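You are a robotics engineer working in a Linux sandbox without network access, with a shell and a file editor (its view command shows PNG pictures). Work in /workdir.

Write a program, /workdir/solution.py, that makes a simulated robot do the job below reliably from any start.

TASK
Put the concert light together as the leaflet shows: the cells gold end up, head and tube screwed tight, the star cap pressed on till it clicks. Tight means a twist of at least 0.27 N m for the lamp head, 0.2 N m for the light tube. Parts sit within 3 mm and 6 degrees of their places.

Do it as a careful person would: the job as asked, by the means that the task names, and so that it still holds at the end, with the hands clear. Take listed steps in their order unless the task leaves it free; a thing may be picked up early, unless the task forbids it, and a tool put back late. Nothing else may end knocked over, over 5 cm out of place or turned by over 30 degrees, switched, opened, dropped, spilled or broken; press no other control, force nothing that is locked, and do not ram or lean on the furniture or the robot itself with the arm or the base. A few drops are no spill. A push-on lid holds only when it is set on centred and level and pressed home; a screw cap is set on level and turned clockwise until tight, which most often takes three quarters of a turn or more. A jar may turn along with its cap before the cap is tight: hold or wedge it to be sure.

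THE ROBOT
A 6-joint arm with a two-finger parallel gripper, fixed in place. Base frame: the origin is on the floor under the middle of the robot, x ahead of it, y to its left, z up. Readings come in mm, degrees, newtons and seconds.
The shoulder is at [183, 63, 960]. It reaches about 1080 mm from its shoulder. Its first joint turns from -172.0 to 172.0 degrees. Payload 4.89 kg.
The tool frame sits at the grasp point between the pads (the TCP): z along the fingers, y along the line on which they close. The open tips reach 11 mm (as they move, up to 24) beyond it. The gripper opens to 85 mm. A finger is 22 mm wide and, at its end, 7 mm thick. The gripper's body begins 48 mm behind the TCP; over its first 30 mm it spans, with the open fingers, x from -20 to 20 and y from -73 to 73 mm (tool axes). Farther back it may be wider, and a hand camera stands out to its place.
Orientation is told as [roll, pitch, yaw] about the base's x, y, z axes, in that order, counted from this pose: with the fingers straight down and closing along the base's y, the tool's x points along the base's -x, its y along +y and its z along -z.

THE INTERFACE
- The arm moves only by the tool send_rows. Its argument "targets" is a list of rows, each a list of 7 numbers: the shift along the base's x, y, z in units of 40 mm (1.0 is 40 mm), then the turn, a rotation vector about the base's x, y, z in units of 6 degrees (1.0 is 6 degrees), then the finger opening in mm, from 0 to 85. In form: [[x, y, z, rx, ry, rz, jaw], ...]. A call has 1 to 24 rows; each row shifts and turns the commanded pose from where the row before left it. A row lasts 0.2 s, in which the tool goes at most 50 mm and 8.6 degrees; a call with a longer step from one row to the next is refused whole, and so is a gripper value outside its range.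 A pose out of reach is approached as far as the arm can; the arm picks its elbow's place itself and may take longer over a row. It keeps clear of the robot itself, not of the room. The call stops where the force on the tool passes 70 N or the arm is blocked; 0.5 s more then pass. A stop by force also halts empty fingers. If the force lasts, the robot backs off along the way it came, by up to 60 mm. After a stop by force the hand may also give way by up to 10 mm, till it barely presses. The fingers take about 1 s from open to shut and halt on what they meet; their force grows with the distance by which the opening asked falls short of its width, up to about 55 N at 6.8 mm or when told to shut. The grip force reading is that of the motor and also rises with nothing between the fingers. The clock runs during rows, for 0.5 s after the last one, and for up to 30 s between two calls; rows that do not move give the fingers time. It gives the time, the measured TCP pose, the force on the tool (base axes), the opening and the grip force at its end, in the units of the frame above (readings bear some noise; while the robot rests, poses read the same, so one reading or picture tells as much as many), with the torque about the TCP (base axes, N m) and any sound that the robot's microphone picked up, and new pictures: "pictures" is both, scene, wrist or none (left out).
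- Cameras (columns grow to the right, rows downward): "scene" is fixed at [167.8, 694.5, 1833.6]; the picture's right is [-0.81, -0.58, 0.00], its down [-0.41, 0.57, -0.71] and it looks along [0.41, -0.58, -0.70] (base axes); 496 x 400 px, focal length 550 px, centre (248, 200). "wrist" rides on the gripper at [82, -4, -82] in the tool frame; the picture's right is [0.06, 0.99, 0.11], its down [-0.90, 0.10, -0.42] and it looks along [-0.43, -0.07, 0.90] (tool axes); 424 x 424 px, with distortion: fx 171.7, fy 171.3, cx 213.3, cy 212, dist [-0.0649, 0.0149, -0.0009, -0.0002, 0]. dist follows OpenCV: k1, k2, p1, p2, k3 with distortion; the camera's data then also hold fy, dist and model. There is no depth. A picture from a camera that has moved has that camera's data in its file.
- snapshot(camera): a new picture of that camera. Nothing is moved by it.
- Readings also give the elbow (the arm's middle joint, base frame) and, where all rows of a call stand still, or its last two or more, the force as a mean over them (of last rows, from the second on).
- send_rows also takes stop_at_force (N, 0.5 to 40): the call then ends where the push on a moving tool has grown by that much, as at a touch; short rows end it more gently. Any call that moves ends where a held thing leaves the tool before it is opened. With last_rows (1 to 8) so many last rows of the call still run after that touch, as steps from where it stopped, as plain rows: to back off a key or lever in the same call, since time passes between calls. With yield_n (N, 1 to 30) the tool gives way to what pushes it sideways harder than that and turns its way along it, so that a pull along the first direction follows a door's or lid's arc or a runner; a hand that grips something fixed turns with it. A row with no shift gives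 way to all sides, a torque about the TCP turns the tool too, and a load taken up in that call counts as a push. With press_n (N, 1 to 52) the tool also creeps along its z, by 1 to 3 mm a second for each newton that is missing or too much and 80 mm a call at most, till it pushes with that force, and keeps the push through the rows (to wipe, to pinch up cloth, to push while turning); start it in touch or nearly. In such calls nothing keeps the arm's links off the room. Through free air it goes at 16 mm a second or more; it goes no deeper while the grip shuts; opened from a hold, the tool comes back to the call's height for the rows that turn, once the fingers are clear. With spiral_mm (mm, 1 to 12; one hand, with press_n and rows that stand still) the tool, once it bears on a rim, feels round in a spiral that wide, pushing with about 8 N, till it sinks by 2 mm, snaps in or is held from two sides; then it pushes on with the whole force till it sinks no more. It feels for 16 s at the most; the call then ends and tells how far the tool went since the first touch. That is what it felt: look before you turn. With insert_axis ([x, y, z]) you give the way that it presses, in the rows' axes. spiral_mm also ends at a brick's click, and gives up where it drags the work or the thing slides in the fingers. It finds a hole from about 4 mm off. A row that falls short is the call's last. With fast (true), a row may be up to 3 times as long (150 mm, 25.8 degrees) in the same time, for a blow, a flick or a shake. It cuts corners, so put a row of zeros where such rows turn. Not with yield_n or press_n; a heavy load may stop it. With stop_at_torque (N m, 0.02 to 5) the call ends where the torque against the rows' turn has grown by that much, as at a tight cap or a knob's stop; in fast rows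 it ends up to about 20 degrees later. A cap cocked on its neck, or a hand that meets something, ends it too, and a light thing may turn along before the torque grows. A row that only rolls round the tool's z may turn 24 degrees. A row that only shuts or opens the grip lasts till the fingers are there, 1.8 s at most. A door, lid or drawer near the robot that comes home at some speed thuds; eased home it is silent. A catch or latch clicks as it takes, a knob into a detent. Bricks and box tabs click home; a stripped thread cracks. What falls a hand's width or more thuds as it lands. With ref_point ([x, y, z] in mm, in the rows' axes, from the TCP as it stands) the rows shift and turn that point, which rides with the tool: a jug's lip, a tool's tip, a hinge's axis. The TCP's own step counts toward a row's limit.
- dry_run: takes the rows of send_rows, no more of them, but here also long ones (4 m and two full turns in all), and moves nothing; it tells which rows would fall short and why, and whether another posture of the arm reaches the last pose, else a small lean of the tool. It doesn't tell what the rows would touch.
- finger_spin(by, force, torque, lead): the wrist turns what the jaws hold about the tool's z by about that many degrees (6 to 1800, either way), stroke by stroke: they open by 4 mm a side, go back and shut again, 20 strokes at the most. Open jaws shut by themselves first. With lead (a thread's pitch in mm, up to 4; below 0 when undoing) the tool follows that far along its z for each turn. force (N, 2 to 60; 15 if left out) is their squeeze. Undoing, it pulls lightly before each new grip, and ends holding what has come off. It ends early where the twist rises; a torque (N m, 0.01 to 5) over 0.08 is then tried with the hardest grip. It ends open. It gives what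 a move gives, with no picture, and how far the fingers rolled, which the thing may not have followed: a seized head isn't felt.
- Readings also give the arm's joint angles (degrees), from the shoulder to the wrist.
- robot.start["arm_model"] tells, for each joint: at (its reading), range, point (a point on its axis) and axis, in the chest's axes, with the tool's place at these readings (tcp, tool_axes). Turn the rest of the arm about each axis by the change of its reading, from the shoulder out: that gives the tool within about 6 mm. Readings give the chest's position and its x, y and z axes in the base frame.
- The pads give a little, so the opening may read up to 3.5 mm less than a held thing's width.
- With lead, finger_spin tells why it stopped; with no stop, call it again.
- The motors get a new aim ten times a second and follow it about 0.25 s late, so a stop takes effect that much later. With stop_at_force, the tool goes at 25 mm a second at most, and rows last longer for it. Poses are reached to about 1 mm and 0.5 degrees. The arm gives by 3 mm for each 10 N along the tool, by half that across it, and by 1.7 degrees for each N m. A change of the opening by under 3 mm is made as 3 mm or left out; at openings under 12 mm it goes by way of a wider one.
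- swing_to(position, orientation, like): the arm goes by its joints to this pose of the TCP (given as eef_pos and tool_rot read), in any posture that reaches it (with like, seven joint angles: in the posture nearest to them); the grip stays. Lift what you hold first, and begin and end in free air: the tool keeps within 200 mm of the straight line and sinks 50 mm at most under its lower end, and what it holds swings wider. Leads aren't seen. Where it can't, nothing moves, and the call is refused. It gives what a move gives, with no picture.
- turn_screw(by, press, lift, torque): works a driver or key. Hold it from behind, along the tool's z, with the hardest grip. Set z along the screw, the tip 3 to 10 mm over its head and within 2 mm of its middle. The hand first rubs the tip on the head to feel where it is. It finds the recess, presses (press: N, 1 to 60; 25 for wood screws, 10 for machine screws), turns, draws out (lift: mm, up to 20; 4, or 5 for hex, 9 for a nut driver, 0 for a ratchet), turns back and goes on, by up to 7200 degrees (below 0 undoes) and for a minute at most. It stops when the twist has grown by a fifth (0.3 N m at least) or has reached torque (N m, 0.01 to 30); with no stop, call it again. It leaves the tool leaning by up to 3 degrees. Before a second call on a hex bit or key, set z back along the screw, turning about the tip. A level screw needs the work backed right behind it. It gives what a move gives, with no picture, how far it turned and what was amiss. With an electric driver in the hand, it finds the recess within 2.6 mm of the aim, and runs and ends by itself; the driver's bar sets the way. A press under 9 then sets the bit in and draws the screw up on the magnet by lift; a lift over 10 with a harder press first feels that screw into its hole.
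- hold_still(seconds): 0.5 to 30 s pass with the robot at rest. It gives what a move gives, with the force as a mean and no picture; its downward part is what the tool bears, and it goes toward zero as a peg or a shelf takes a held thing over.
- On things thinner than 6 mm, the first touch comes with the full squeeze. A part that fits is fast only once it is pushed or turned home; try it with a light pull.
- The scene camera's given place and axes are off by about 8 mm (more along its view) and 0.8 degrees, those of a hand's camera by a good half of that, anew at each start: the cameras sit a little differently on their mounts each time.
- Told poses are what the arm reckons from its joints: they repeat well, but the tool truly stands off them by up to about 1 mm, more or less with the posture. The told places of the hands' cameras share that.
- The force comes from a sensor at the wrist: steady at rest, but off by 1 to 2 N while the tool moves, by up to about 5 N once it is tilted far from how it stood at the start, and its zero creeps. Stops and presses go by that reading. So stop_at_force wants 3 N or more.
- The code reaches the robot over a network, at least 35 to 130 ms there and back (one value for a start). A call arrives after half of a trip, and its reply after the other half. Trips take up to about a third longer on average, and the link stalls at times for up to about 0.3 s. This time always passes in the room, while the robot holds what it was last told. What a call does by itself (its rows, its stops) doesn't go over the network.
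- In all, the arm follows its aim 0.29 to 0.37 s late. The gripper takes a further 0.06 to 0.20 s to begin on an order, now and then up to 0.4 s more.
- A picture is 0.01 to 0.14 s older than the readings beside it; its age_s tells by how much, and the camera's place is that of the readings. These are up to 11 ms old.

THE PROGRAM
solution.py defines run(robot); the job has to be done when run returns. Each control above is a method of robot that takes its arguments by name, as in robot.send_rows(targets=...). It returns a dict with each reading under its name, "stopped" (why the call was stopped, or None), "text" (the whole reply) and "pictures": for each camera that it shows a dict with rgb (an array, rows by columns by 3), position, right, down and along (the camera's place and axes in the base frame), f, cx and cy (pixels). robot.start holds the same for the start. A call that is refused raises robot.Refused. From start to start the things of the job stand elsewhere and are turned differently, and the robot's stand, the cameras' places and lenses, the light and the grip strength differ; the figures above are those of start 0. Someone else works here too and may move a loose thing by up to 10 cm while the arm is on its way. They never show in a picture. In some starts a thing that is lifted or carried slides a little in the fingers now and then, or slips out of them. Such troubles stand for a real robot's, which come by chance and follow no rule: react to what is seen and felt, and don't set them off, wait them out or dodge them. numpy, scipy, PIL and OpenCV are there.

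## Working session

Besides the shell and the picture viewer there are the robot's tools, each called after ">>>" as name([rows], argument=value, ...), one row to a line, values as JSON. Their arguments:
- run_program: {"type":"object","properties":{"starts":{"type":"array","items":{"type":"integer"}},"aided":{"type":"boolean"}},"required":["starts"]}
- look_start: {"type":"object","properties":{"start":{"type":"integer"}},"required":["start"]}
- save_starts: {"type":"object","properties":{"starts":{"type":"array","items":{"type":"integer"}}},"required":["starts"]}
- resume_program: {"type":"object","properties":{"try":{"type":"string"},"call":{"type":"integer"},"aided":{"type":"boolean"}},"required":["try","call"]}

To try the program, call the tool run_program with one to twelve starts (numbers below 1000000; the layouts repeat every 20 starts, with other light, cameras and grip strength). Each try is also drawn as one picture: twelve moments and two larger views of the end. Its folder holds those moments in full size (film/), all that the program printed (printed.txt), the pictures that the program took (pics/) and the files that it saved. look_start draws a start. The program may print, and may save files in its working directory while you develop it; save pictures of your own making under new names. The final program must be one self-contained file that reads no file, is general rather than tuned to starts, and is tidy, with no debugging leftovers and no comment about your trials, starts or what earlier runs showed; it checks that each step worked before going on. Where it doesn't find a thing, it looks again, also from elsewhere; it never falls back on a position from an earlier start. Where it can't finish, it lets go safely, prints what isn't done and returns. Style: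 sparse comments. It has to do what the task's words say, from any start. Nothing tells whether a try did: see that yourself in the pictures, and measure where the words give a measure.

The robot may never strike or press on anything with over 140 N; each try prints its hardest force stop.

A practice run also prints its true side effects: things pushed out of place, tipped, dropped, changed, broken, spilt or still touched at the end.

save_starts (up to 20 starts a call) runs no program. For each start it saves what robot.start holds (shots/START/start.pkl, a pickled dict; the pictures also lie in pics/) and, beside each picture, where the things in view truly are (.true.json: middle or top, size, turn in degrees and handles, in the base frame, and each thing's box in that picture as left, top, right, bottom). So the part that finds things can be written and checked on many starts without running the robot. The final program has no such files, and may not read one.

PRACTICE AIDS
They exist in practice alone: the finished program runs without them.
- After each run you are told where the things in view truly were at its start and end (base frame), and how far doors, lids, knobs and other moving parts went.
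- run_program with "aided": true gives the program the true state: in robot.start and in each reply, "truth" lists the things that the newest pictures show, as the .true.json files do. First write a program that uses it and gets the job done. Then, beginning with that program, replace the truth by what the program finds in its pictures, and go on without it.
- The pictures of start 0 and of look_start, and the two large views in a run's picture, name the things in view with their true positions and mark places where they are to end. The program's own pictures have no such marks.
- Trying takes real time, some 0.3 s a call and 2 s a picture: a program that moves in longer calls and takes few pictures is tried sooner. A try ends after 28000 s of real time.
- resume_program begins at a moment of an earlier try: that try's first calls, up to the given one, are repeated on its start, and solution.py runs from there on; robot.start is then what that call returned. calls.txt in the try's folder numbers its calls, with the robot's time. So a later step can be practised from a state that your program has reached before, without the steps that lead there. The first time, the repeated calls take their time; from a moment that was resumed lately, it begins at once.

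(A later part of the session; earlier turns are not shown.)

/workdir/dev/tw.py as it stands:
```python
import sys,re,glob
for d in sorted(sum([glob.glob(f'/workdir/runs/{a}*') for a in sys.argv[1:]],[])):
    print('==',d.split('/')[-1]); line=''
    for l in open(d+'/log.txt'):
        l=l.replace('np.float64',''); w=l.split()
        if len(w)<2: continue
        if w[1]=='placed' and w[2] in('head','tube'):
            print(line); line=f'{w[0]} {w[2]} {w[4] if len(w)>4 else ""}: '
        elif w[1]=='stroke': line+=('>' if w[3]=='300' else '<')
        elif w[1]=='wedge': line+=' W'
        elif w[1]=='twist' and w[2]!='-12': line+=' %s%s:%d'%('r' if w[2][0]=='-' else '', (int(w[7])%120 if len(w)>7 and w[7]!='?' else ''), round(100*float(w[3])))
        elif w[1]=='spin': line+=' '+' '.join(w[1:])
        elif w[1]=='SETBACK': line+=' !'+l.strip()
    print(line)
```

>>> run_program(starts=[2,3,6,5,7,10,11,12,13,15,16,17], aided=true)

```text
start 2: the program ran to its end; ended at 1049 s after 749 calls; force stops 0; side effects: none; picture: runs/095_start2/film.png
truly, at the start (base frame, mm): slim cell middle [579.0, 42.0, 762.0], turned 1.0 degrees; slim cell middle [578.0, 4.0, 762.0], turned 156.0 degrees; slim cell middle [577.0, -35.0, 762.0], turned 39.0 degrees; glitter rod middle [577.0, -75.0, 786.0], turned -129.0 degrees; lamp head middle [649.0, -525.0, 758.0], turned -30.0 degrees; light tube middle [496.0, -355.0, 752.0], turned -91.0 degrees; star cap middle [350.0, -586.0, 745.0], turned 6.0 degrees; light grip middle [559.0, -268.0, 784.0], turned -96.0 degrees
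truly, at the end (base frame, mm): glitter rod middle [559.0, -268.0, 893.0], turned 31.0 degrees; lamp head middle [559.0, -268.0, 836.0], turned 29.0 degrees; light tube middle [559.0, -268.0, 900.0], turned -9.0 degrees; star cap middle [559.0, -268.0, 954.0], turned 55.0 degrees; light grip middle [559.0, -268.0, 784.0], turned -148.0 degrees; leaflet middle [772.0, -204.0, 863.0], turned -97.0 degrees; cell holder middle [578.0, -15.0, 747.0], turned -91.0 degrees
The concert light is put together.

start 3: the program ran to its end; ended at 1052 s after 690 calls; force stops 0; side effects: none; picture: runs/095_start3/film.png
truly, at the start (base frame, mm): slim cell middle [753.0, -74.0, 759.0], turned -80.0 degrees; slim cell middle [733.0, -112.0, 759.0], turned -154.0 degrees; slim cell middle [713.0, -150.0, 759.0], turned -42.0 degrees; glitter rod middle [692.0, -190.0, 786.0], turned 101.0 degrees; lamp head middle [626.0, -430.0, 755.0], turned 163.0 degrees; light tube middle [781.0, -363.0, 749.0], turned 81.0 degrees; star cap middle [602.0, -538.0, 741.0], turned -85.0 degrees
truly, at the end (base frame, mm): glitter rod middle [660.0, -290.0, 907.0], turned -161.0 degrees; lamp head middle [660.0, -290.0, 843.0], turned 143.0 degrees; light tube middle [660.0, -290.0, 914.0], turned 138.0 degrees; star cap middle [660.0, -290.0, 976.0], turned -74.0 degrees; light grip middle [660.0, -290.0, 784.0], turned 76.0 degrees; cell holder middle [723.0, -131.0, 743.0], turned -118.0 degrees; leaflet middle [977.0, -380.0, 860.0], turned -95.0 degrees
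The concert light is put together.

start 6: the program ran to its end; ended at 1083 s after 726 calls; force stops 0; side effects: none; picture: runs/095_start6/film.png
truly, at the start (base frame, mm): slim cell middle [566.0, -13.0, 761.0], turned -122.0 degrees; slim cell middle [544.0, -45.0, 761.0], turned 80.0 degrees; slim cell middle [523.0, -78.0, 761.0], turned 67.0 degrees; glitter rod middle [500.0, -113.0, 786.0], turned 98.0 degrees; lamp head middle [820.0, -413.0, 757.0], turned 82.0 degrees; light tube middle [583.0, -546.0, 752.0], turned -43.0 degrees; star cap middle [526.0, -254.0, 744.0], turned -48.0 degrees
truly, at the end (base frame, mm): glitter rod middle [632.0, -192.0, 896.0], turned 114.0 degrees; lamp head middle [632.0, -192.0, 838.0], turned 153.0 degrees; light tube middle [632.0, -192.0, 903.0], turned -101.0 degrees; star cap middle [632.0, -192.0, 959.0], turned -36.0 degrees; light grip middle [632.0, -192.0, 784.0], turned 177.0 degrees; cell holder middle [533.0, -62.0, 746.0], turned -124.0 degrees; leaflet middle [937.0, -129.0, 858.0], turned -107.0 degrees
Setback: the arm was stopped on its way (stopped in row 16: the held thing left the tool; the commanded pose is now the measured one).
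The concert light is put together.

start 5: the program ran to its end; ended at 1100 s after 728 calls; force stops 0; side effects: none; picture: runs/095_start5/film.png
truly, at the start (base frame, mm): slim cell middle [592.0, 61.0, 761.0], turned 116.0 degrees; slim cell middle [611.0, 25.0, 761.0], turned -117.0 degrees; slim cell middle [630.0, -11.0, 761.0], turned -1.0 degrees; glitter rod middle [651.0, -49.0, 787.0], turned 10.0 degrees; lamp head middle [842.0, -44.0, 757.0], turned 9.0 degrees; light tube middle [695.0, -272.0, 751.0], turned 116.0 degrees; star cap middle [878.0, -305.0, 744.0], turned 40.0 degrees; cell holder middle [621.0, 7.0, 746.0], turned -62.0 degrees
truly, at the end (base frame, mm): glitter rod middle [732.0, -137.0, 900.0], turned -88.0 degrees; lamp head middle [732.0, -137.0, 840.0], turned 89.0 degrees; light tube middle [732.0, -137.0, 907.0], turned -168.0 degrees; star cap middle [732.0, -137.0, 965.0], turned 47.0 degrees; light grip middle [732.0, -137.0, 784.0], turned 126.0 degrees; cell holder middle [621.0, 7.0, 746.0], turned -62.0 degrees; leaflet middle [1054.0, -70.0, 857.0], turned -83.0 degrees
Setback: the tube could not be lifted (stopped in row 5: the held thing left the tool; the commanded pose is now the measured one).
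The concert light is put together.

start 7: the program ran to its end; ended at 1367 s after 909 calls; force stops 0; side effects: none; picture: runs/095_start7/film.png
truly, at the start (base frame, mm): slim cell middle [384.0, -135.0, 772.0], turned -57.0 degrees; slim cell middle [386.0, -175.0, 772.0], turned -143.0 degrees; slim cell middle [388.0, -214.0, 772.0], turned -84.0 degrees; glitter rod middle [390.0, -256.0, 797.0], turned 81.0 degrees; lamp head middle [409.0, -594.0, 768.0], turned 16.0 degrees; light tube middle [539.0, -328.0, 763.0], turned 179.0 degrees; star cap middle [288.0, -584.0, 755.0], turned -83.0 degrees; light grip middle [450.0, -352.0, 795.0], turned -104.0 degrees; cell holder middle [387.0, -195.0, 757.0], turned -87.0 degrees
truly, at the end (base frame, mm): glitter rod middle [450.0, -351.0, 908.0], turned -168.0 degrees; lamp head middle [450.0, -352.0, 849.0], turned 13.0 degrees; light tube middle [450.0, -352.0, 914.0], turned 177.0 degrees; star cap middle [288.0, -584.0, 755.0], turned -83.0 degrees; light grip middle [450.0, -352.0, 795.0], turned -169.0 degrees; leaflet middle [670.0, -450.0, 888.0], turned -105.0 degrees; cell holder middle [387.0, -195.0, 757.0], turned -87.0 degrees
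Setback: the tube does not sit in its place.
Setback: the tube does not sit in its place.
Setback: the tube does not sit in its place.
Setback: the tube does not sit in its place.
Setback: the tube does not sit in its place.
Not done: tube, cap

start 10: the program ran to its end; ended at 933 s after 595 calls; force stops 0; side effects: none; picture: runs/095_start10/film.png
truly, at the start (base frame, mm): slim cell middle [431.0, 162.0, 763.0], turned -169.0 degrees; slim cell middle [421.0, 125.0, 763.0], turned 164.0 degrees; slim cell middle [411.0, 89.0, 763.0], turned 150.0 degrees; glitter rod middle [401.0, 51.0, 787.0], turned 142.0 degrees; lamp head middle [532.0, 46.0, 759.0], turned -101.0 degrees; light tube middle [523.0, -292.0, 753.0], turned -180.0 degrees; star cap middle [443.0, -101.0, 746.0], turned 43.0 degrees; cell holder middle [416.0, 107.0, 748.0], turned -105.0 degrees
truly, at the end (base frame, mm): glitter rod middle [548.0, -57.0, 892.0], turned 78.0 degrees; lamp head middle [549.0, -57.0, 836.0], turned 12.0 degrees; light tube middle [549.0, -57.0, 898.0], turned -82.0 degrees; star cap middle [549.0, -57.0, 952.0], turned 56.0 degrees; light grip middle [549.0, -57.0, 784.0], turned 147.0 degrees; leaflet middle [725.0, 3.0, 879.0], turned -93.0 degrees; cell holder middle [416.0, 107.0, 748.0], turned -105.0 degrees
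The concert light is put together.

start 11: the program ran to its end; ended at 1066 s after 698 calls; force stops 0; side effects: none; picture: runs/095_start11/film.png
truly, at the start (base frame, mm): slim cell middle [708.0, 113.0, 764.0], turned -34.0 degrees; slim cell middle [708.0, 74.0, 764.0], turned 96.0 degrees; slim cell middle [708.0, 35.0, 764.0], turned 117.0 degrees; glitter rod middle [708.0, -5.0, 788.0], turned 77.0 degrees; lamp head middle [615.0, -473.0, 760.0], turned 58.0 degrees; light tube middle [600.0, -257.0, 754.0], turned -161.0 degrees; star cap middle [796.0, -149.0, 747.0], turned -152.0 degrees; light grip middle [693.0, -124.0, 786.0], turned -89.0 degrees
truly, at the end (base frame, mm): glitter rod middle [693.0, -125.0, 896.0], turned -14.0 degrees; lamp head middle [693.0, -124.0, 839.0], turned -154.0 degrees; light tube middle [693.0, -124.0, 903.0], turned -164.0 degrees; star cap middle [693.0, -124.0, 958.0], turned -155.0 degrees; light grip middle [693.0, -124.0, 786.0], turned 126.0 degrees; cell holder middle [708.0, 55.0, 749.0], turned -90.0 degrees; leaflet middle [949.0, -49.0, 865.0], turned -88.0 degrees
Setback: the arm was stopped on its way (stopped in row 18: the held thing left the tool; the commanded pose is now the measured one).
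The concert light is put together.

start 12: the program ran to its end; ended at 944 s after 593 calls; force stops 0; side effects: none; picture: runs/095_start12/film.png
truly, at the start (base frame, mm): slim cell middle [456.0, -14.0, 773.0], turned 72.0 degrees; slim cell middle [460.0, -54.0, 773.0], turned 126.0 degrees; slim cell middle [464.0, -94.0, 773.0], turned 56.0 degrees; glitter rod middle [469.0, -135.0, 798.0], turned -21.0 degrees; lamp head middle [561.0, -347.0, 769.0], turned -147.0 degrees; light tube middle [604.0, -430.0, 763.0], turned -157.0 degrees; star cap middle [488.0, -517.0, 756.0], turned 3.0 degrees; cell holder middle [462.0, -74.0, 758.0], turned -84.0 degrees; leaflet middle [757.0, -179.0, 871.0], turned -89.0 degrees
truly, at the end (base frame, mm): glitter rod middle [591.0, -209.0, 910.0], turned -95.0 degrees; lamp head middle [591.0, -209.0, 851.0], turned 26.0 degrees; light tube middle [591.0, -209.0, 917.0], turned -52.0 degrees; star cap middle [591.0, -209.0, 974.0], turned 30.0 degrees; light grip middle [591.0, -209.0, 796.0], turned 73.0 degrees; leaflet middle [757.0, -179.0, 871.0], turned -89.0 degrees; cell holder middle [462.0, -74.0, 758.0], turned -84.0 degrees
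The concert light is put together.

start 13: the program ran to its end; ended at 1112 s after 771 calls; force stops 0; side effects: none; picture: runs/095_start13/film.png
truly, at the start (base frame, mm): slim cell middle [511.0, 142.0, 774.0], turned 126.0 degrees; slim cell middle [519.0, 105.0, 774.0], turned 94.0 degrees; slim cell middle [528.0, 69.0, 774.0], turned 14.0 degrees; glitter rod middle [537.0, 31.0, 797.0], turned 8.0 degrees; lamp head middle [526.0, -163.0, 770.0], turned -89.0 degrees; light tube middle [608.0, -281.0, 764.0], turned -111.0 degrees; star cap middle [646.0, -410.0, 757.0], turned 145.0 degrees; light grip middle [603.0, -121.0, 795.0], turned -88.0 degrees
truly, at the end (base frame, mm): glitter rod middle [603.0, -121.0, 901.0], turned 41.0 degrees; lamp head middle [603.0, -121.0, 846.0], turned -28.0 degrees; light tube middle [603.0, -121.0, 908.0], turned -128.0 degrees; star cap middle [603.0, -121.0, 961.0], turned 164.0 degrees; light grip middle [603.0, -121.0, 795.0], turned -69.0 degrees; leaflet middle [792.0, 48.0, 892.0], turned -87.0 degrees; cell holder middle [524.0, 87.0, 759.0], turned -77.0 degrees
The concert light is put together.

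start 15: the program ran to its end; ended at 1424 s after 999 calls; force stops 0; side effects: none; picture: runs/095_start15/film.png
truly, at the start (base frame, mm): slim cell middle [572.0, -1.0, 765.0], turned -176.0 degrees; slim cell middle [589.0, -36.0, 765.0], turned -24.0 degrees; slim cell middle [606.0, -70.0, 765.0], turned 67.0 degrees; glitter rod middle [624.0, -107.0, 789.0], turned 31.0 degrees; lamp head middle [359.0, -657.0, 761.0], turned -42.0 degrees; light tube middle [514.0, -447.0, 756.0], turned 1.0 degrees; star cap middle [410.0, -546.0, 748.0], turned 175.0 degrees; light grip middle [517.0, -309.0, 787.0], turned -99.0 degrees; leaflet middle [815.0, -315.0, 883.0], turned -112.0 degrees
truly, at the end (base frame, mm): glitter rod middle [517.0, -309.0, 897.0], turned 40.0 degrees; lamp head middle [517.0, -309.0, 840.0], turned -156.0 degrees; light tube middle [517.0, -309.0, 904.0], turned -35.0 degrees; star cap middle [517.0, -309.0, 959.0], turned -164.0 degrees; light grip middle [517.0, -309.0, 787.0], turned -120.0 degrees; leaflet middle [815.0, -315.0, 883.0], turned -112.0 degrees; cell holder middle [598.0, -53.0, 750.0], turned -64.0 degrees
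Setback: the tube did not go into its seat.
The concert light is put together.

start 16: the program ran to its end; ended at 901 s after 593 calls; force stops 0; side effects: none; picture: runs/095_start16/film.png
truly, at the start (base frame, mm): slim cell middle [631.0, 252.0, 759.0], turned 67.0 degrees; slim cell middle [654.0, 218.0, 759.0], turned 6.0 degrees; slim cell middle [677.0, 184.0, 759.0], turned -120.0 degrees; glitter rod middle [702.0, 148.0, 785.0], turned -172.0 degrees; lamp head middle [546.0, -105.0, 755.0], turned -75.0 degrees; light tube middle [671.0, -327.0, 749.0], turned 160.0 degrees; star cap middle [659.0, -168.0, 741.0], turned 37.0 degrees
truly, at the end (base frame, mm): glitter rod middle [669.0, -47.0, 901.0], turned 21.0 degrees; lamp head middle [669.0, -47.0, 839.0], turned -26.0 degrees; light tube middle [669.0, -47.0, 908.0], turned -88.0 degrees; star cap middle [669.0, -47.0, 967.0], turned 48.0 degrees; light grip middle [669.0, -47.0, 783.0], turned -19.0 degrees; leaflet middle [904.0, -67.0, 864.0], turned -95.0 degrees; cell holder middle [666.0, 201.0, 743.0], turned -56.0 degrees
The concert light is put together.

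start 17: the program ran to its end; ended at 1034 s after 691 calls; force stops 0; side effects: none; picture: runs/095_start17/film.png
truly, at the start (base frame, mm): slim cell middle [533.0, 240.0, 774.0], turned -49.0 degrees; slim cell middle [529.0, 199.0, 774.0], turned -3.0 degrees; slim cell middle [524.0, 158.0, 774.0], turned -45.0 degrees; glitter rod middle [519.0, 115.0, 800.0], turned 95.0 degrees; lamp head middle [766.0, 42.0, 770.0], turned 162.0 degrees; light tube middle [587.0, -165.0, 764.0], turned 63.0 degrees; star cap middle [809.0, -178.0, 756.0], turned 78.0 degrees; light grip middle [664.0, 11.0, 797.0], turned -80.0 degrees
truly, at the end (base frame, mm): glitter rod middle [664.0, 11.0, 915.0], turned -132.0 degrees; lamp head middle [664.0, 11.0, 854.0], turned -113.0 degrees; light tube middle [664.0, 11.0, 922.0], turned -33.0 degrees; star cap middle [664.0, 11.0, 981.0], turned 89.0 degrees; light grip middle [664.0, 11.0, 797.0], turned -63.0 degrees; leaflet middle [924.0, 81.0, 879.0], turned -88.0 degrees; cell holder middle [526.0, 179.0, 758.0], turned -96.0 degrees
Setback: the arm was stopped on its way (stopped in row 3: the held thing left the tool; the commanded pose is now the measured one).
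The concert light is put together.
```

```bash
cd /workdir; python dev/tw.py 095 | cut -c1-500
```

```text
== 095_start10

[265] head -12: >>>> W 18:9 14:16 10:17 8:17 5:27 4:25 1:35 118:53 116:54 114:50 112:42 111:41 109:51 108:57 105:56
[461] tube 0: >>>> W 26:25 26:24 26:28 26:37 26:55 26:52
== 095_start11
 ![58] SETBACK the arm was stopped on its way (stopped in row 18: the held thing left the tool; the commanded pose is now the measured one)
[334] head 175: >>>> W 99:18 95:30 92:41 89:53 88:49 86:48 85:50 84:62 82:74
[514] tube 69: >>>> W 110:17 110:11 109:33 110:44 110:36 109:28 110:33 110:56
== 095_start12

[266] head -29: >>>> W 76:38 73:49 72:51 72:115
[431] tube -60: >>>>> W 42:20 43:39 43:49 43:28 43:32 43:31 42:61
== 095_start13

[303] head -38: >>>> W 86:11 83:16 81:16 78:21 78:20 76:19 74:27 72:36 70:37 69:30 69:27 68:33 66:40 65:32 65:25 W 68:18 67:26 65:27 66:26 63:30 62:31 62:29 60:31 58:43 57:53 55:46 55:36 54:38 54:51 52:49 W 57:14 55:16 55:21 54:23 54:22 53:35 52:31 50:28 50:27 48:41 47:54 45:45 45:35 45:32 44:44
[608] tube 138: >>>> W 27:16 24:15 21:9 20:17 20:28 20:40 20:38 20:25 20:29 19:49 19:32 20:23 20:35 20:46
== 095_start15

[277] head 84: >>>> W 100:10 97:8 94:12 91:25 89:51 86:54 85:51 83:45 83:41 81:61 80:62 ![772] SETBACK the tube did not go into its seat
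[843] tube -131: >>>>> W 4:21 1:27 1:47 2:51
== 095_start16

[267] head 22: >>>> W 12:1 9:14 5:25 3:32 0:44 117:52 116:43 115:39 114:46 113:56 110:71
[445] tube -52: >>>> W 72:6 70:10 67:19 63:26 60:27 58:36 58:51 58:54
== 095_start17
 ![55] SETBACK the arm was stopped on its way (stopped in row 3: the held thing left the tool; the commanded pose is now the measured one)
[336] head -107: >>>>> W 79:23 78:25 77:35 75:47 72:65 72:59
[539] tube 8: >>>> W 81:6 81:17 81:19 81:42 81:52
== 095_start2

[276] head 76: >>>>> W 90:12 86:18 82:29 79:35 77:35 77:38 76:33 74:44 73:52 73:50 72:39 73:29 72:36 71:31 70:25 W 78:16 74:24 71:35 68:33 67:37 67:43 65:51 63:60 62:57
[522] tube -163: >>>>>> W 98:13 94:13 90:15 85:18 83:21 83:34 82:46 83:37 83:27 83:19 83:19 83:17 83:14 83:15 83:7 W 83:4 83:30 83:30 83:31 83:29 83:19 83:17 83:23 83:33 83:30 83:25 83:18 83:32 83:47 83:61
== 095_start3

[288] head -76: >>>>> W 81:17 78:27 78:16 78:20 75:35 73:45 72:41 72:26 73:27 71:41 68:57 68:32 68:27 68:45 66:58
[497] tube -164: >>>>> W 4:16 0:16 116:12 115:13 115:11 114:28 114:50 114:45
== 095_start5
 ![60] SETBACK the tube could not be lifted (stopped in row 5: the held thing left the tool; the commanded pose is now the measured one)
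[355] head 84: >>>> W 103:2 99:12 97:16 94:34 91:46 90:42 90:34 91:33 88:47 85:61 83:52 84:39 84:43 82:63
[561] tube -152: >>>> W 118:11 117:4 113:7 112:11 109:20 105:22 104:32 103:41 103:40 103:28 103:34 104:56 104:61
== 095_start6
 ![58] SETBACK the arm was stopped on its way (stopped in row 16: the held thing left the tool; the commanded pose is now the measured one)
[354] head 177: >>> W 8:8 5:13 2:21 2:13 0:26 118:36 116:31 116:22 117:14 115:29 112:37 110:37 110:31 109:31 108:40 W 110:13 108:14 108:16 106:30 105:26 105:34 104:39 104:39 102:37 101:37 100:37 99:54 97:55 95:68
[584] tube -82: >>>> W 108:3 105:20 105:25 106:36 105:32 105:25 105:32 105:48 106:51
== 095_start7

[269] head 135: >>>> W 61:54 62:134
[460] tube 117: >>>>> W 53:9 50:13 46:16 45:46 45:29 44:23 44:42 ![562] SETBACK the tube does not sit in its place>>> W 44:48 44:22 44:24 44:44 ![645] SETBACK the tube does not sit in its place>>> W 44:26 44:23 44:30 44:50 44:39 44:29 44:41 44:60 ![734] SETBACK the tube does not sit in its place>>> W 44:24 44:26 44:49 44:53 ![823] SETBACK the tube does not sit in its place>>> W 44:3 44:24 44:36 44:43 44:27 45:43 ![907] SETBACK the tube does not sit in its place
```

```bash
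cd /workdir && wc -l src/*.py && cat src/g_job.py
```

```text
   64 src/a_head.py
  115 src/b_arm.py
   76 src/c_room.py
  127 src/d_part.py
  176 src/e_view.py
  246 src/f_sight.py
  388 src/g_job.py
 1192 total
# At scale 1: how far above a part's foot the fingertips go, when it stands and when it lies.
TIPS = {"cell": (27.0, 30.0), "head": (9.0, 12.0), "rod": (70.0, 60.0), "tube": (76.0, 66.0), "cap": (7.5, 9.0)}
# What a part goes onto, and at scale 1 how deep: when it is let go, and in the end.
SEATS = {"cell": ("grip", 11.0, 31.4), "head": ("grip", 8.0, 12.0), "rod": ("head", 10.0, 10.3),
         "tube": ("head", 6.0, 10.0), "cap": ("tube", 5.0, 6.2)}
# The twist to be felt, in N m: at least, with a margin for the sensor's noise, and if the grip holds still for it.
TWISTS = {"head": (0.36, 0.55), "tube": (0.29, 0.42)}


class Hand:
    """Takes parts up and sets them down."""

    def __init__(self, arm, room, sight):
        self.arm, self.room, self.sight = arm, room, sight
        self.held = None

    def grasp(self, part, tips, yaw, pitch=0.0, roll=0.0):
        """The pose that has the shut fingertips at that point, rolled round the part's axis."""
        spin, R = turn(part.axis * roll), axes(pose(tips, yaw, pitch))
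        point = part.foot + spin @ (tips - reach_of_tips(2 * part.radius) * R[:, 2] - part.foot)
        return pose_of(point, spin @ R, self.arm.square(point))

    def top_grasps(self, part, pitch=0.0):
        tips = part.foot + part.axis * (TIPS[part.kind][0] * part.scale + 11 * abs(heading(pitch)[1]))
        for offset in range(-150, 151, 30 if pitch else 15):
            yield self.grasp(part, tips, self.arm.square(tips) + offset, pitch), pitch, abs(offset) / 40 + abs(pitch) / 5

    def side_grasps(self, part):
        """Grasps for moving a part: the pose, the pitch at which it is then set down, and a cost."""
        if part.upright:
            for pitch in (-12.0, -22.0, 20.0):
                yield from self.top_grasps(part, pitch)
        elif part.lying:
            for pitch, roll, share in product((45, 35, 55, -38, 0.1, -0.1), (0, 12, -12, 24, -24), (0, 0.5, 0.85, -0.85)):
                (cos, sin, _), tilt = heading(abs(pitch)), 90 * np.sign(round(pitch))
                corner = 1 + 11 * sin + (part.radius + 12) * heading(abs(roll))[1]
                along = TIPS[part.kind][1] * part.scale if tilt else part.length / 2
                along += share * max(0, part.length - along - 11)
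                tips = part.foot + part.axis * along + UP * max(corner - part.radius, -9 * cos)
                if corner - 11 * sin < part.radius - 2.5 and (share >= 0 or not tilt):
                    cost = abs(roll) / 8 + 4 * abs(share) + (abs(pitch - 45) / 10 if tilt else 30)
                    yield self.grasp(part, tips, bearing(part.axis * pitch), pitch, roll), pitch - tilt, cost
        else:
            for pitch, yaw in product((45, 52), range(0, 360, 30)):
                tips = part.top + UP * max(1 + 11 * heading(pitch)[1], part.length - 25) - 6 * heading(yaw)
                yield self.grasp(part, tips, yaw, pitch), pitch - 90, 0.0

    def best(self, name, grasps):
        width, options = 2 * self.room.parts[name].radius, []
        for (q, pitch, cost), spare in product(grasps, (20, 10)):
            gap = self.room.clearance(q, width + spare, [name])
            if gap > 2.5:
                gap = min(gap, *(self.room.clearance(shifted(q, UP * z), width + spare, [name]) for z in (30, 60)))
            if gap > 2.5:
                options.append((min(gap, 14) + spare / 3 - cost, q, width + spare, pitch))
        return [option[1:] for option in sorted(options, key=lambda o: -o[0])]

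    def free_place(self, name, held, pitch):
        """A pose that sets the held part down on the table with room all round."""
        room, here = self.room, self.room.parts[name].middle if name in self.room.parts else self.arm.p
        spots = PLAN[::10, ::10][cv2.erode(np.uint8(self.sight.bare), np.ones((51, 51)))[::10, ::10] > 0]
        gaps = cKDTree(room.cloud([name])[:, :2]).query(spots[:, :2])[0]
        costs = norm(spots - here * (1 - UP), axis=1) / 5 - np.minimum(gaps, 130) + np.maximum(abs(norm(spots, axis=1) - 600), 110)
        for spot, offset in product(spots[np.argsort(costs)[:12]], (0, 45, -45, 90, -90, 135, -135)):
            q = pose(spot, self.arm.square(spot) + offset, pitch)
            laid = held.carried(axes(q), 0)
            q[:3] = np.r_[(spot - laid.middle)[:2], room.table - laid.hull[:, 2].min()]
            if min(room.clearance(shifted(q, UP * z), 2 * held.radius + 30, [name]) for z in (0, 60)) > 2.5:
                return q
        return None

    def ready(self, name):
        """Finds a part, and stands it upright in a free place unless it can be taken from straight above."""
        for _ in range(5):
            part = self.sight.find(name)
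            options = self.best(name, self.top_grasps(part)) if part.upright else []
            if options:
                return options[0][:2]
            for q, jaw, pitch in self.best(name, self.side_grasps(part)):
                place = self.free_place(name, part.moved(-q[:3]).carried(axes(q).T, 0), pitch)
                if place is not None:
                    log('rearrange', name, q, jaw, pitch, place)
                    self.pick(name, q, jaw)
                    self.set_down(name, place)
                    break
            else:
                break
        raise Setback(f"there is no room to grasp the {name}")

    def pick(self, name, q, jaw):
        arm, part = self.arm, self.room.parts[name]
        above = part.hull[:, 2].max() + 34 - q[2]
        self.room.travel(shifted(q, UP * above), jaw)
        if not self.sight.still_there(part):
            raise Setback(f"the {name} has moved")
        if arm.move(q, step=5, stop_at_force=6):
            raise Setback(f"the fingers met something by the {name}")
        arm.settle(q, 0.5)
        if not self.sight.still_there(part):
            raise Setback(f"the {name} has moved")
        arm.grip(2 * part.radius - 7)
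        held = self.room.parts.pop(name).moved(-arm.p).carried(arm.R.T, 0)
        self.held = Part(part.kind, held.foot * [1, 0, 1], unit(held.axis * [1, 0, 1]), part.scale)
        log('   gripped', name, arm.opening, 'of', round(2 * part.radius, 1), held.foot, held.axis)
        if not self.holding():
            raise Setback(f"the fingers missed the {name}")
        if arm.lift(30, step=8) or not self.holding():
            raise Setback(f"the {name} could not be lifted ({arm.stopped})")

    def holding(self):
        return self.held is not None and abs(self.arm.opening - 2 * self.held.radius) < 4

    def recheck(self):
        """Looks how the part sits in the fingers, and tells how far it has slid."""
        before, self.held = self.held, self.sight.in_hand(self.held)
        if not self.holding():
            raise Setback(f"the {before.kind} slipped out of the fingers")
        return self.arm.R @ (self.held.foot - before.foot)

    def set_down(self, name, q):
        arm = self.arm
        self.room.travel(shifted(q, UP * 22), load=self.held.hull)
        zero = arm.feel(1)[0]
        for _ in range(4):
            arm.lower(arm.p[2] - q[2] + 8, force=4)
            if arm.force[2] - zero[2] > 2 or arm.p[2] < q[2] + 1:
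                break
        log('   set down', arm.p[2] - q[2], arm.force - zero, arm.stopped)
        arm.ease(zero)
        part = self.held.carried(arm.R, arm.p)
        self.room.parts[name] = replace(part, axis=unit(part.axis * (1 - UP if part.lying else UP)))
        self.release(30)
        arm.move(shifted(arm.q, -60 * arm.R[:, 2]), step=15)

    def release(self, spare):
        self.arm.grip(2 * self.held.radius + spare)
        self.held = None

    def standing(self, foot, yaw):
        """The pose in which the held part stands upright with its foot at that point."""
        q = pose(foot, yaw, np.degrees(np.arctan2(self.held.axis[0], -self.held.axis[2])))
        return shifted(q, -axes(q) @ self.held.foot)

    def insert(self, mouth, depth):
        """Lowers the held part into its seat. Where it meets the rim, it lifts and tries the likeliest other spot."""
        arm, room, tower = self.arm, self.room, self.sight.tower
        over = max(room.parts[name].top[2] for name in tower) - mouth[2]
        square = arm.square(mouth)
        yaw = max(square + np.arange(-90, 91, 15), key=lambda y: min(
            20, room.clearance(self.standing(mouth - UP * depth, y), 2 * self.held.radius + 16, tower)) - abs(y - square) / 30)
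        room.travel(self.standing(mouth + UP * (over + 20), yaw), load=self.held.hull)
        self.recheck()
        if over > 5:
            arm.move(self.standing(mouth + UP * (over + 4), yaw), step=5, stop_at_force=6)
            arm.settle(self.standing(mouth + UP * (over + 4), yaw), 0.6)
        arm.move(self.standing(mouth + UP * 3, yaw), step=5, stop_at_force=6)
        spots = np.mgrid[-3:3.1:0.2, -3:3.1:0.2].reshape(2, -1).T
        belief = (1 + (norm(spots, axis=1) / 0.8) ** 2) ** -2.0
        for attempt in range(24):
            if attempt % 4 == 0:
                self.recheck()
            arm.settle(self.standing(mouth + [*spots[belief.argmax()], 3], yaw))
            offset, start = self.held.carried(arm.R, arm.p).foot - mouth, arm.p[2]
            zero = arm.feel()
            arm.lower(offset[2] + depth + 3 * (self.held.kind != "cell"))
            sunk = start - arm.p[2] - offset[2]
            log('   sunk', self.held.kind, round(sunk, 1), 'of', round(depth, 1), 'off', offset[:2])
            if sunk > 0.6 * depth:
                return
            arm.send([np.r_[-UP * 2, 0, 0, 0]] * 2)
            force, torque = arm.feel() - zero
            if force[2] < 3:
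                arm.lower(depth)
                if start - arm.p[2] - offset[2] > 0.8 * depth:
                    return
            else:
                contact = np.cross(UP, 1000 * torque + np.cross(arm.p - mouth, force))[:2] / force[2]
                log('     felt', force, contact)
                belief *= 1.1 + np.tanh(unit(spots - offset[:2]) @ contact / 8)
            belief *= 1 - 0.95 * np.exp(-(norm(spots - offset[:2], axis=1) / 0.6) ** 4)
            arm.lift(start - arm.p[2])
        raise Setback(f"the {self.held.kind} did not go into its seat")

    def withdraw(self, name):
        """Gets clear after a setback; a part that is still held is first stood on the table."""
        arm = self.arm
        if self.holding():
            arm.lift(max(40, self.room.lowest([arm.q], arm.opening, 10, self.held.hull)), step=8)
            held = self.held.carried(arm.R, arm.p)
            pitch = np.degrees(np.arctan2(self.held.axis[0], -self.held.axis[2]))
            place = self.free_place(name, self.held, wrap(pitch, 0, 90) if not held.upright else pitch)
            if place is not None:
                return self.set_down(name, place)
        self.held = None
        arm.grip(arm.opening + 12)
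        arm.lift(50, step=10)


class Thread:
    """Screws a part onto the tower. The grip is loose in its block, so it is pressed or wedged there meanwhile."""

    def __init__(self, arm, room, part):
        self.arm, self.room, self.part = arm, room, part
        self.press = 22

    def regrip(self, offset):
        arm, part = self.arm, self.part
        yaw = arm.square(part.foot) + offset
        q = pose(part.foot + UP * (TIPS[part.kind][0] * part.scale + 3 + reach_of_tips(2 * part.radius)), yaw)
        arm.grip(2 * part.radius + 16)
        if norm((arm.p - q[:3])[:2]) < 6 and abs(arm.p[2] - q[2]) < 30:
            arm.roll(arm.q[5] - yaw)
        else:
            self.room.travel(pose(part.top + UP * 42, yaw))
            if arm.move(q, step=5, stop_at_force=6):
                raise Setback(f"the fingers met something by the {part.kind}")
        arm.settle(q, 0.5)
        zero = arm.feel(2)
        arm.grip(0)
        if abs(arm.opening - 2 * part.radius) > 4:
            raise Setback(f"the fingers missed the {part.kind}")
        return zero

    def stroke(self):
        """One sweep of the wrist. Tells whether the part ran down freely all through it."""
        arm, zero = self.arm, self.regrip(150)
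        arm.press(self.press)
        height = arm.p[2]
        arm.roll(300, 15, press_n=self.press)
        twist, sunk = (zero[1] - arm.torque) @ arm.R[:, 2], height - arm.p[2]
        log('   stroke', self.part.kind, 300, round(sunk, 1), 'tw', round(twist, 2), rel(arm, self.part.kind))
        if sunk > 4:
            self.press = max(12, self.press - 5)
        arm.ease(zero[0])
        return twist < 0.11 and abs(sunk) > 0.45

    def wrench(self, aim):
        """Leans the tower, harder as long as it turns along, and twists the part step by step. Tells the twist reached."""
        arm, zero = self.arm, self.regrip(70)
        home, pivot, axis = arm.p, np.r_[self.part.foot[:2], self.room.table + 18], heading(arm.q[5] + 150)
        moment, twists = 1.3, [0.0, 0.0]
        log('   wedge', self.part.kind, self.press)
        while len(twists) < 17 and twists[-2] < aim and twists[-1] < 1.4 * aim:
            press = self.press if arm.p[2] > home[2] - 5 else 8
            for _ in range(14):
                felt = np.cross(arm.p - pivot, zero[0] - arm.force) / 1000 + zero[1] - arm.torque
                if felt @ axis > moment or norm(arm.q[3:5]) > 10:
                    break
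                arm.send([np.r_[0, 0, 0, axis * 0.8], np.zeros(6)], ref_point=list(pivot - arm.p), press_n=press)
            arm.roll(5, 2.5, press_n=press)
            twist = (zero[1] - arm.torque) @ arm.R[:, 2]
            log('     twist', 5, round(twist, 2), 'lean', round(norm(arm.q[3:5]), 1), rel(arm, self.part.kind), round(moment, 2), round(arm.p[2] - home[2], 1))
            moment = min(2.0, moment + 0.1 * (0.15 < twist < 0.8 * aim))
            twists = sorted([*twists, twist])
        arm.move(pose(home, arm.q[5]), step=4)
        arm.ease(zero[0])
        return max(twists[-2], twists[-1] / 1.4)

    def screw(self):
        (least, aim), reached = TWISTS[self.part.kind], 0.0
        for count in range(6):
            if not self.stroke() and count > 1:
                break
        for count in range(5):
            reached = max(reached, self.wrench(aim))
            if reached >= (aim if count < 2 else least):
                self.arm.grip(2 * self.part.radius + 20)
                return self.arm.lift(50)
            if reached < least:
                self.stroke()
        raise Setback(f"the {self.part.kind} did not come tight")


class Job:
    def __init__(self, robot):
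        self.arm = Arm(robot)
        self.room = Room(self.arm)
        self.sight = Sight(self.arm, self.room)
        self.hand = Hand(self.arm, self.room, self.sight)

    def seated(self, name):
        """The part as it sits in the end."""
        kind = name.split()[0]
        base = self.room.parts[SEATS[kind][0]]
        mouth = base.holes()[ORDER.index(name)] if kind == "cell" else base.top
        depth = SEATS[kind][2] * base.scale
        return Part(kind, mouth - base.axis * depth, base.axis, base.scale, sunk=depth * (kind not in TWISTS)), mouth

    def push(self, top, force, proud):
        """Presses on a point with the shut fingertips, and tells how much higher it stays."""
        arm = self.arm
        q = pose(top + UP * reach_of_tips(0), arm.q[5])
        arm.move(shifted(arm.q, UP * max(0, q[2] + proud + 8 - arm.p[2])), step=10)
        self.room.travel(shifted(q, UP * (proud + 8)))
        arm.grip(0)
        arm.settle(shifted(q, UP * (proud + 8)), 0.7)
        arm.lower(proud + 14)
        log('   touch at', round(arm.p[2] - q[2], 1))
        for _ in range(4):
            height = arm.p[2]
            if height < q[2] - 4:
                break
            arm.press(force, 8)
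            if arm.p[2] < q[2] + 2 and force < 50 or arm.p[2] > height - 0.5 and force > 50:
                break
            force = min(52, force + 20)
        height = arm.p[2] - q[2]
        log('   pressed to', round(height, 1), arm.force)
        arm.lift(40)
        return height

    def place(self, name):
        part, mouth = self.seated(name)
        self.hand.insert(mouth, SEATS[part.kind][1] * part.scale)
        self.hand.release(6 if part.kind == "cell" else 16)
        self.sight.tower.append(name)
        self.room.parts[name] = part
        log('   placed', name, rel(self.arm, name) if name in TWISTS else '')

    def fasten(self, part):
        if part.kind in TWISTS:
            Thread(self.arm, self.room, part).screw()
        elif part.kind == "cap":
            self.push(part.top, 52, 6)
            if self.arm.clicks == self.clicks:
                raise Setback("the cap did not click")
        elif abs(self.push(part.top, 12, 22 if part.kind == "cell" else 6)) > 3:
            raise Setback(f"the {part.kind} is not down in its seat")

    def confirm(self, name):
        """Looks whether a part is on the tower, and tells whether it is down in its place."""
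        base, parts, tower = SEATS[name.split()[0]][0], self.room.parts, self.sight.tower
        part = self.seated(name)[0]
        seen = self.sight.inspect({name: part} | ({base: parts[base]} if part.kind == "cell" else {}))
        parts.update({key: now for key, now in seen.items() if now})
        if name in tower and not seen[name]:
            tower.remove(name)
            del parts[name]
        elif name not in tower and seen[name]:
            tower.append(name)
        return bool(seen[name]) and -5 < seen[name].top[2] - part.top[2] < 2.5

    def prepare(self, name, again):
        if again or not self.sight.tower:
            self.sight.survey()
        self.hand.ready(name)
        grip = self.sight.inspect({"grip": self.room.parts["grip"]})["grip"]
        if not grip:
            raise Setback("the grip was not seen from close by")
        self.room.parts["grip"] = grip

    def mount(self, name, again):
        if again:
            self.confirm(name)
        else:
            self.clicks = self.arm.clicks
        if name not in self.sight.tower:
            self.hand.pick(name, *self.hand.ready(name))
            self.place(name)
        self.fasten(self.seated(name)[0])
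        if not self.confirm(name):
            raise Setback(f"the {name} does not sit in its place")

    def attempt(self, step, name):
        for k in range(5):
            try:
                if k:
                    self.hand.withdraw(name)
                step(name, k > 0)
                log('DONE', step.__name__, name)
                return True
            except (Setback, self.arm.robot.Refused) as trouble:
                log('SETBACK', trouble)
                print(f"Setback: {trouble}.")
        return False


def run(robot):
    job = Job(robot)
    left = list(ORDER)
    if job.attempt(job.prepare, "tube"):
        while left and job.attempt(job.mount, left[0]):
            left.pop(0)
    if left:
        job.attempt(lambda name, again: again or job.hand.withdraw(name), left[0])
        print("Not done:", ", ".join(left))
    else:
        print("The concert light is put together.")
```

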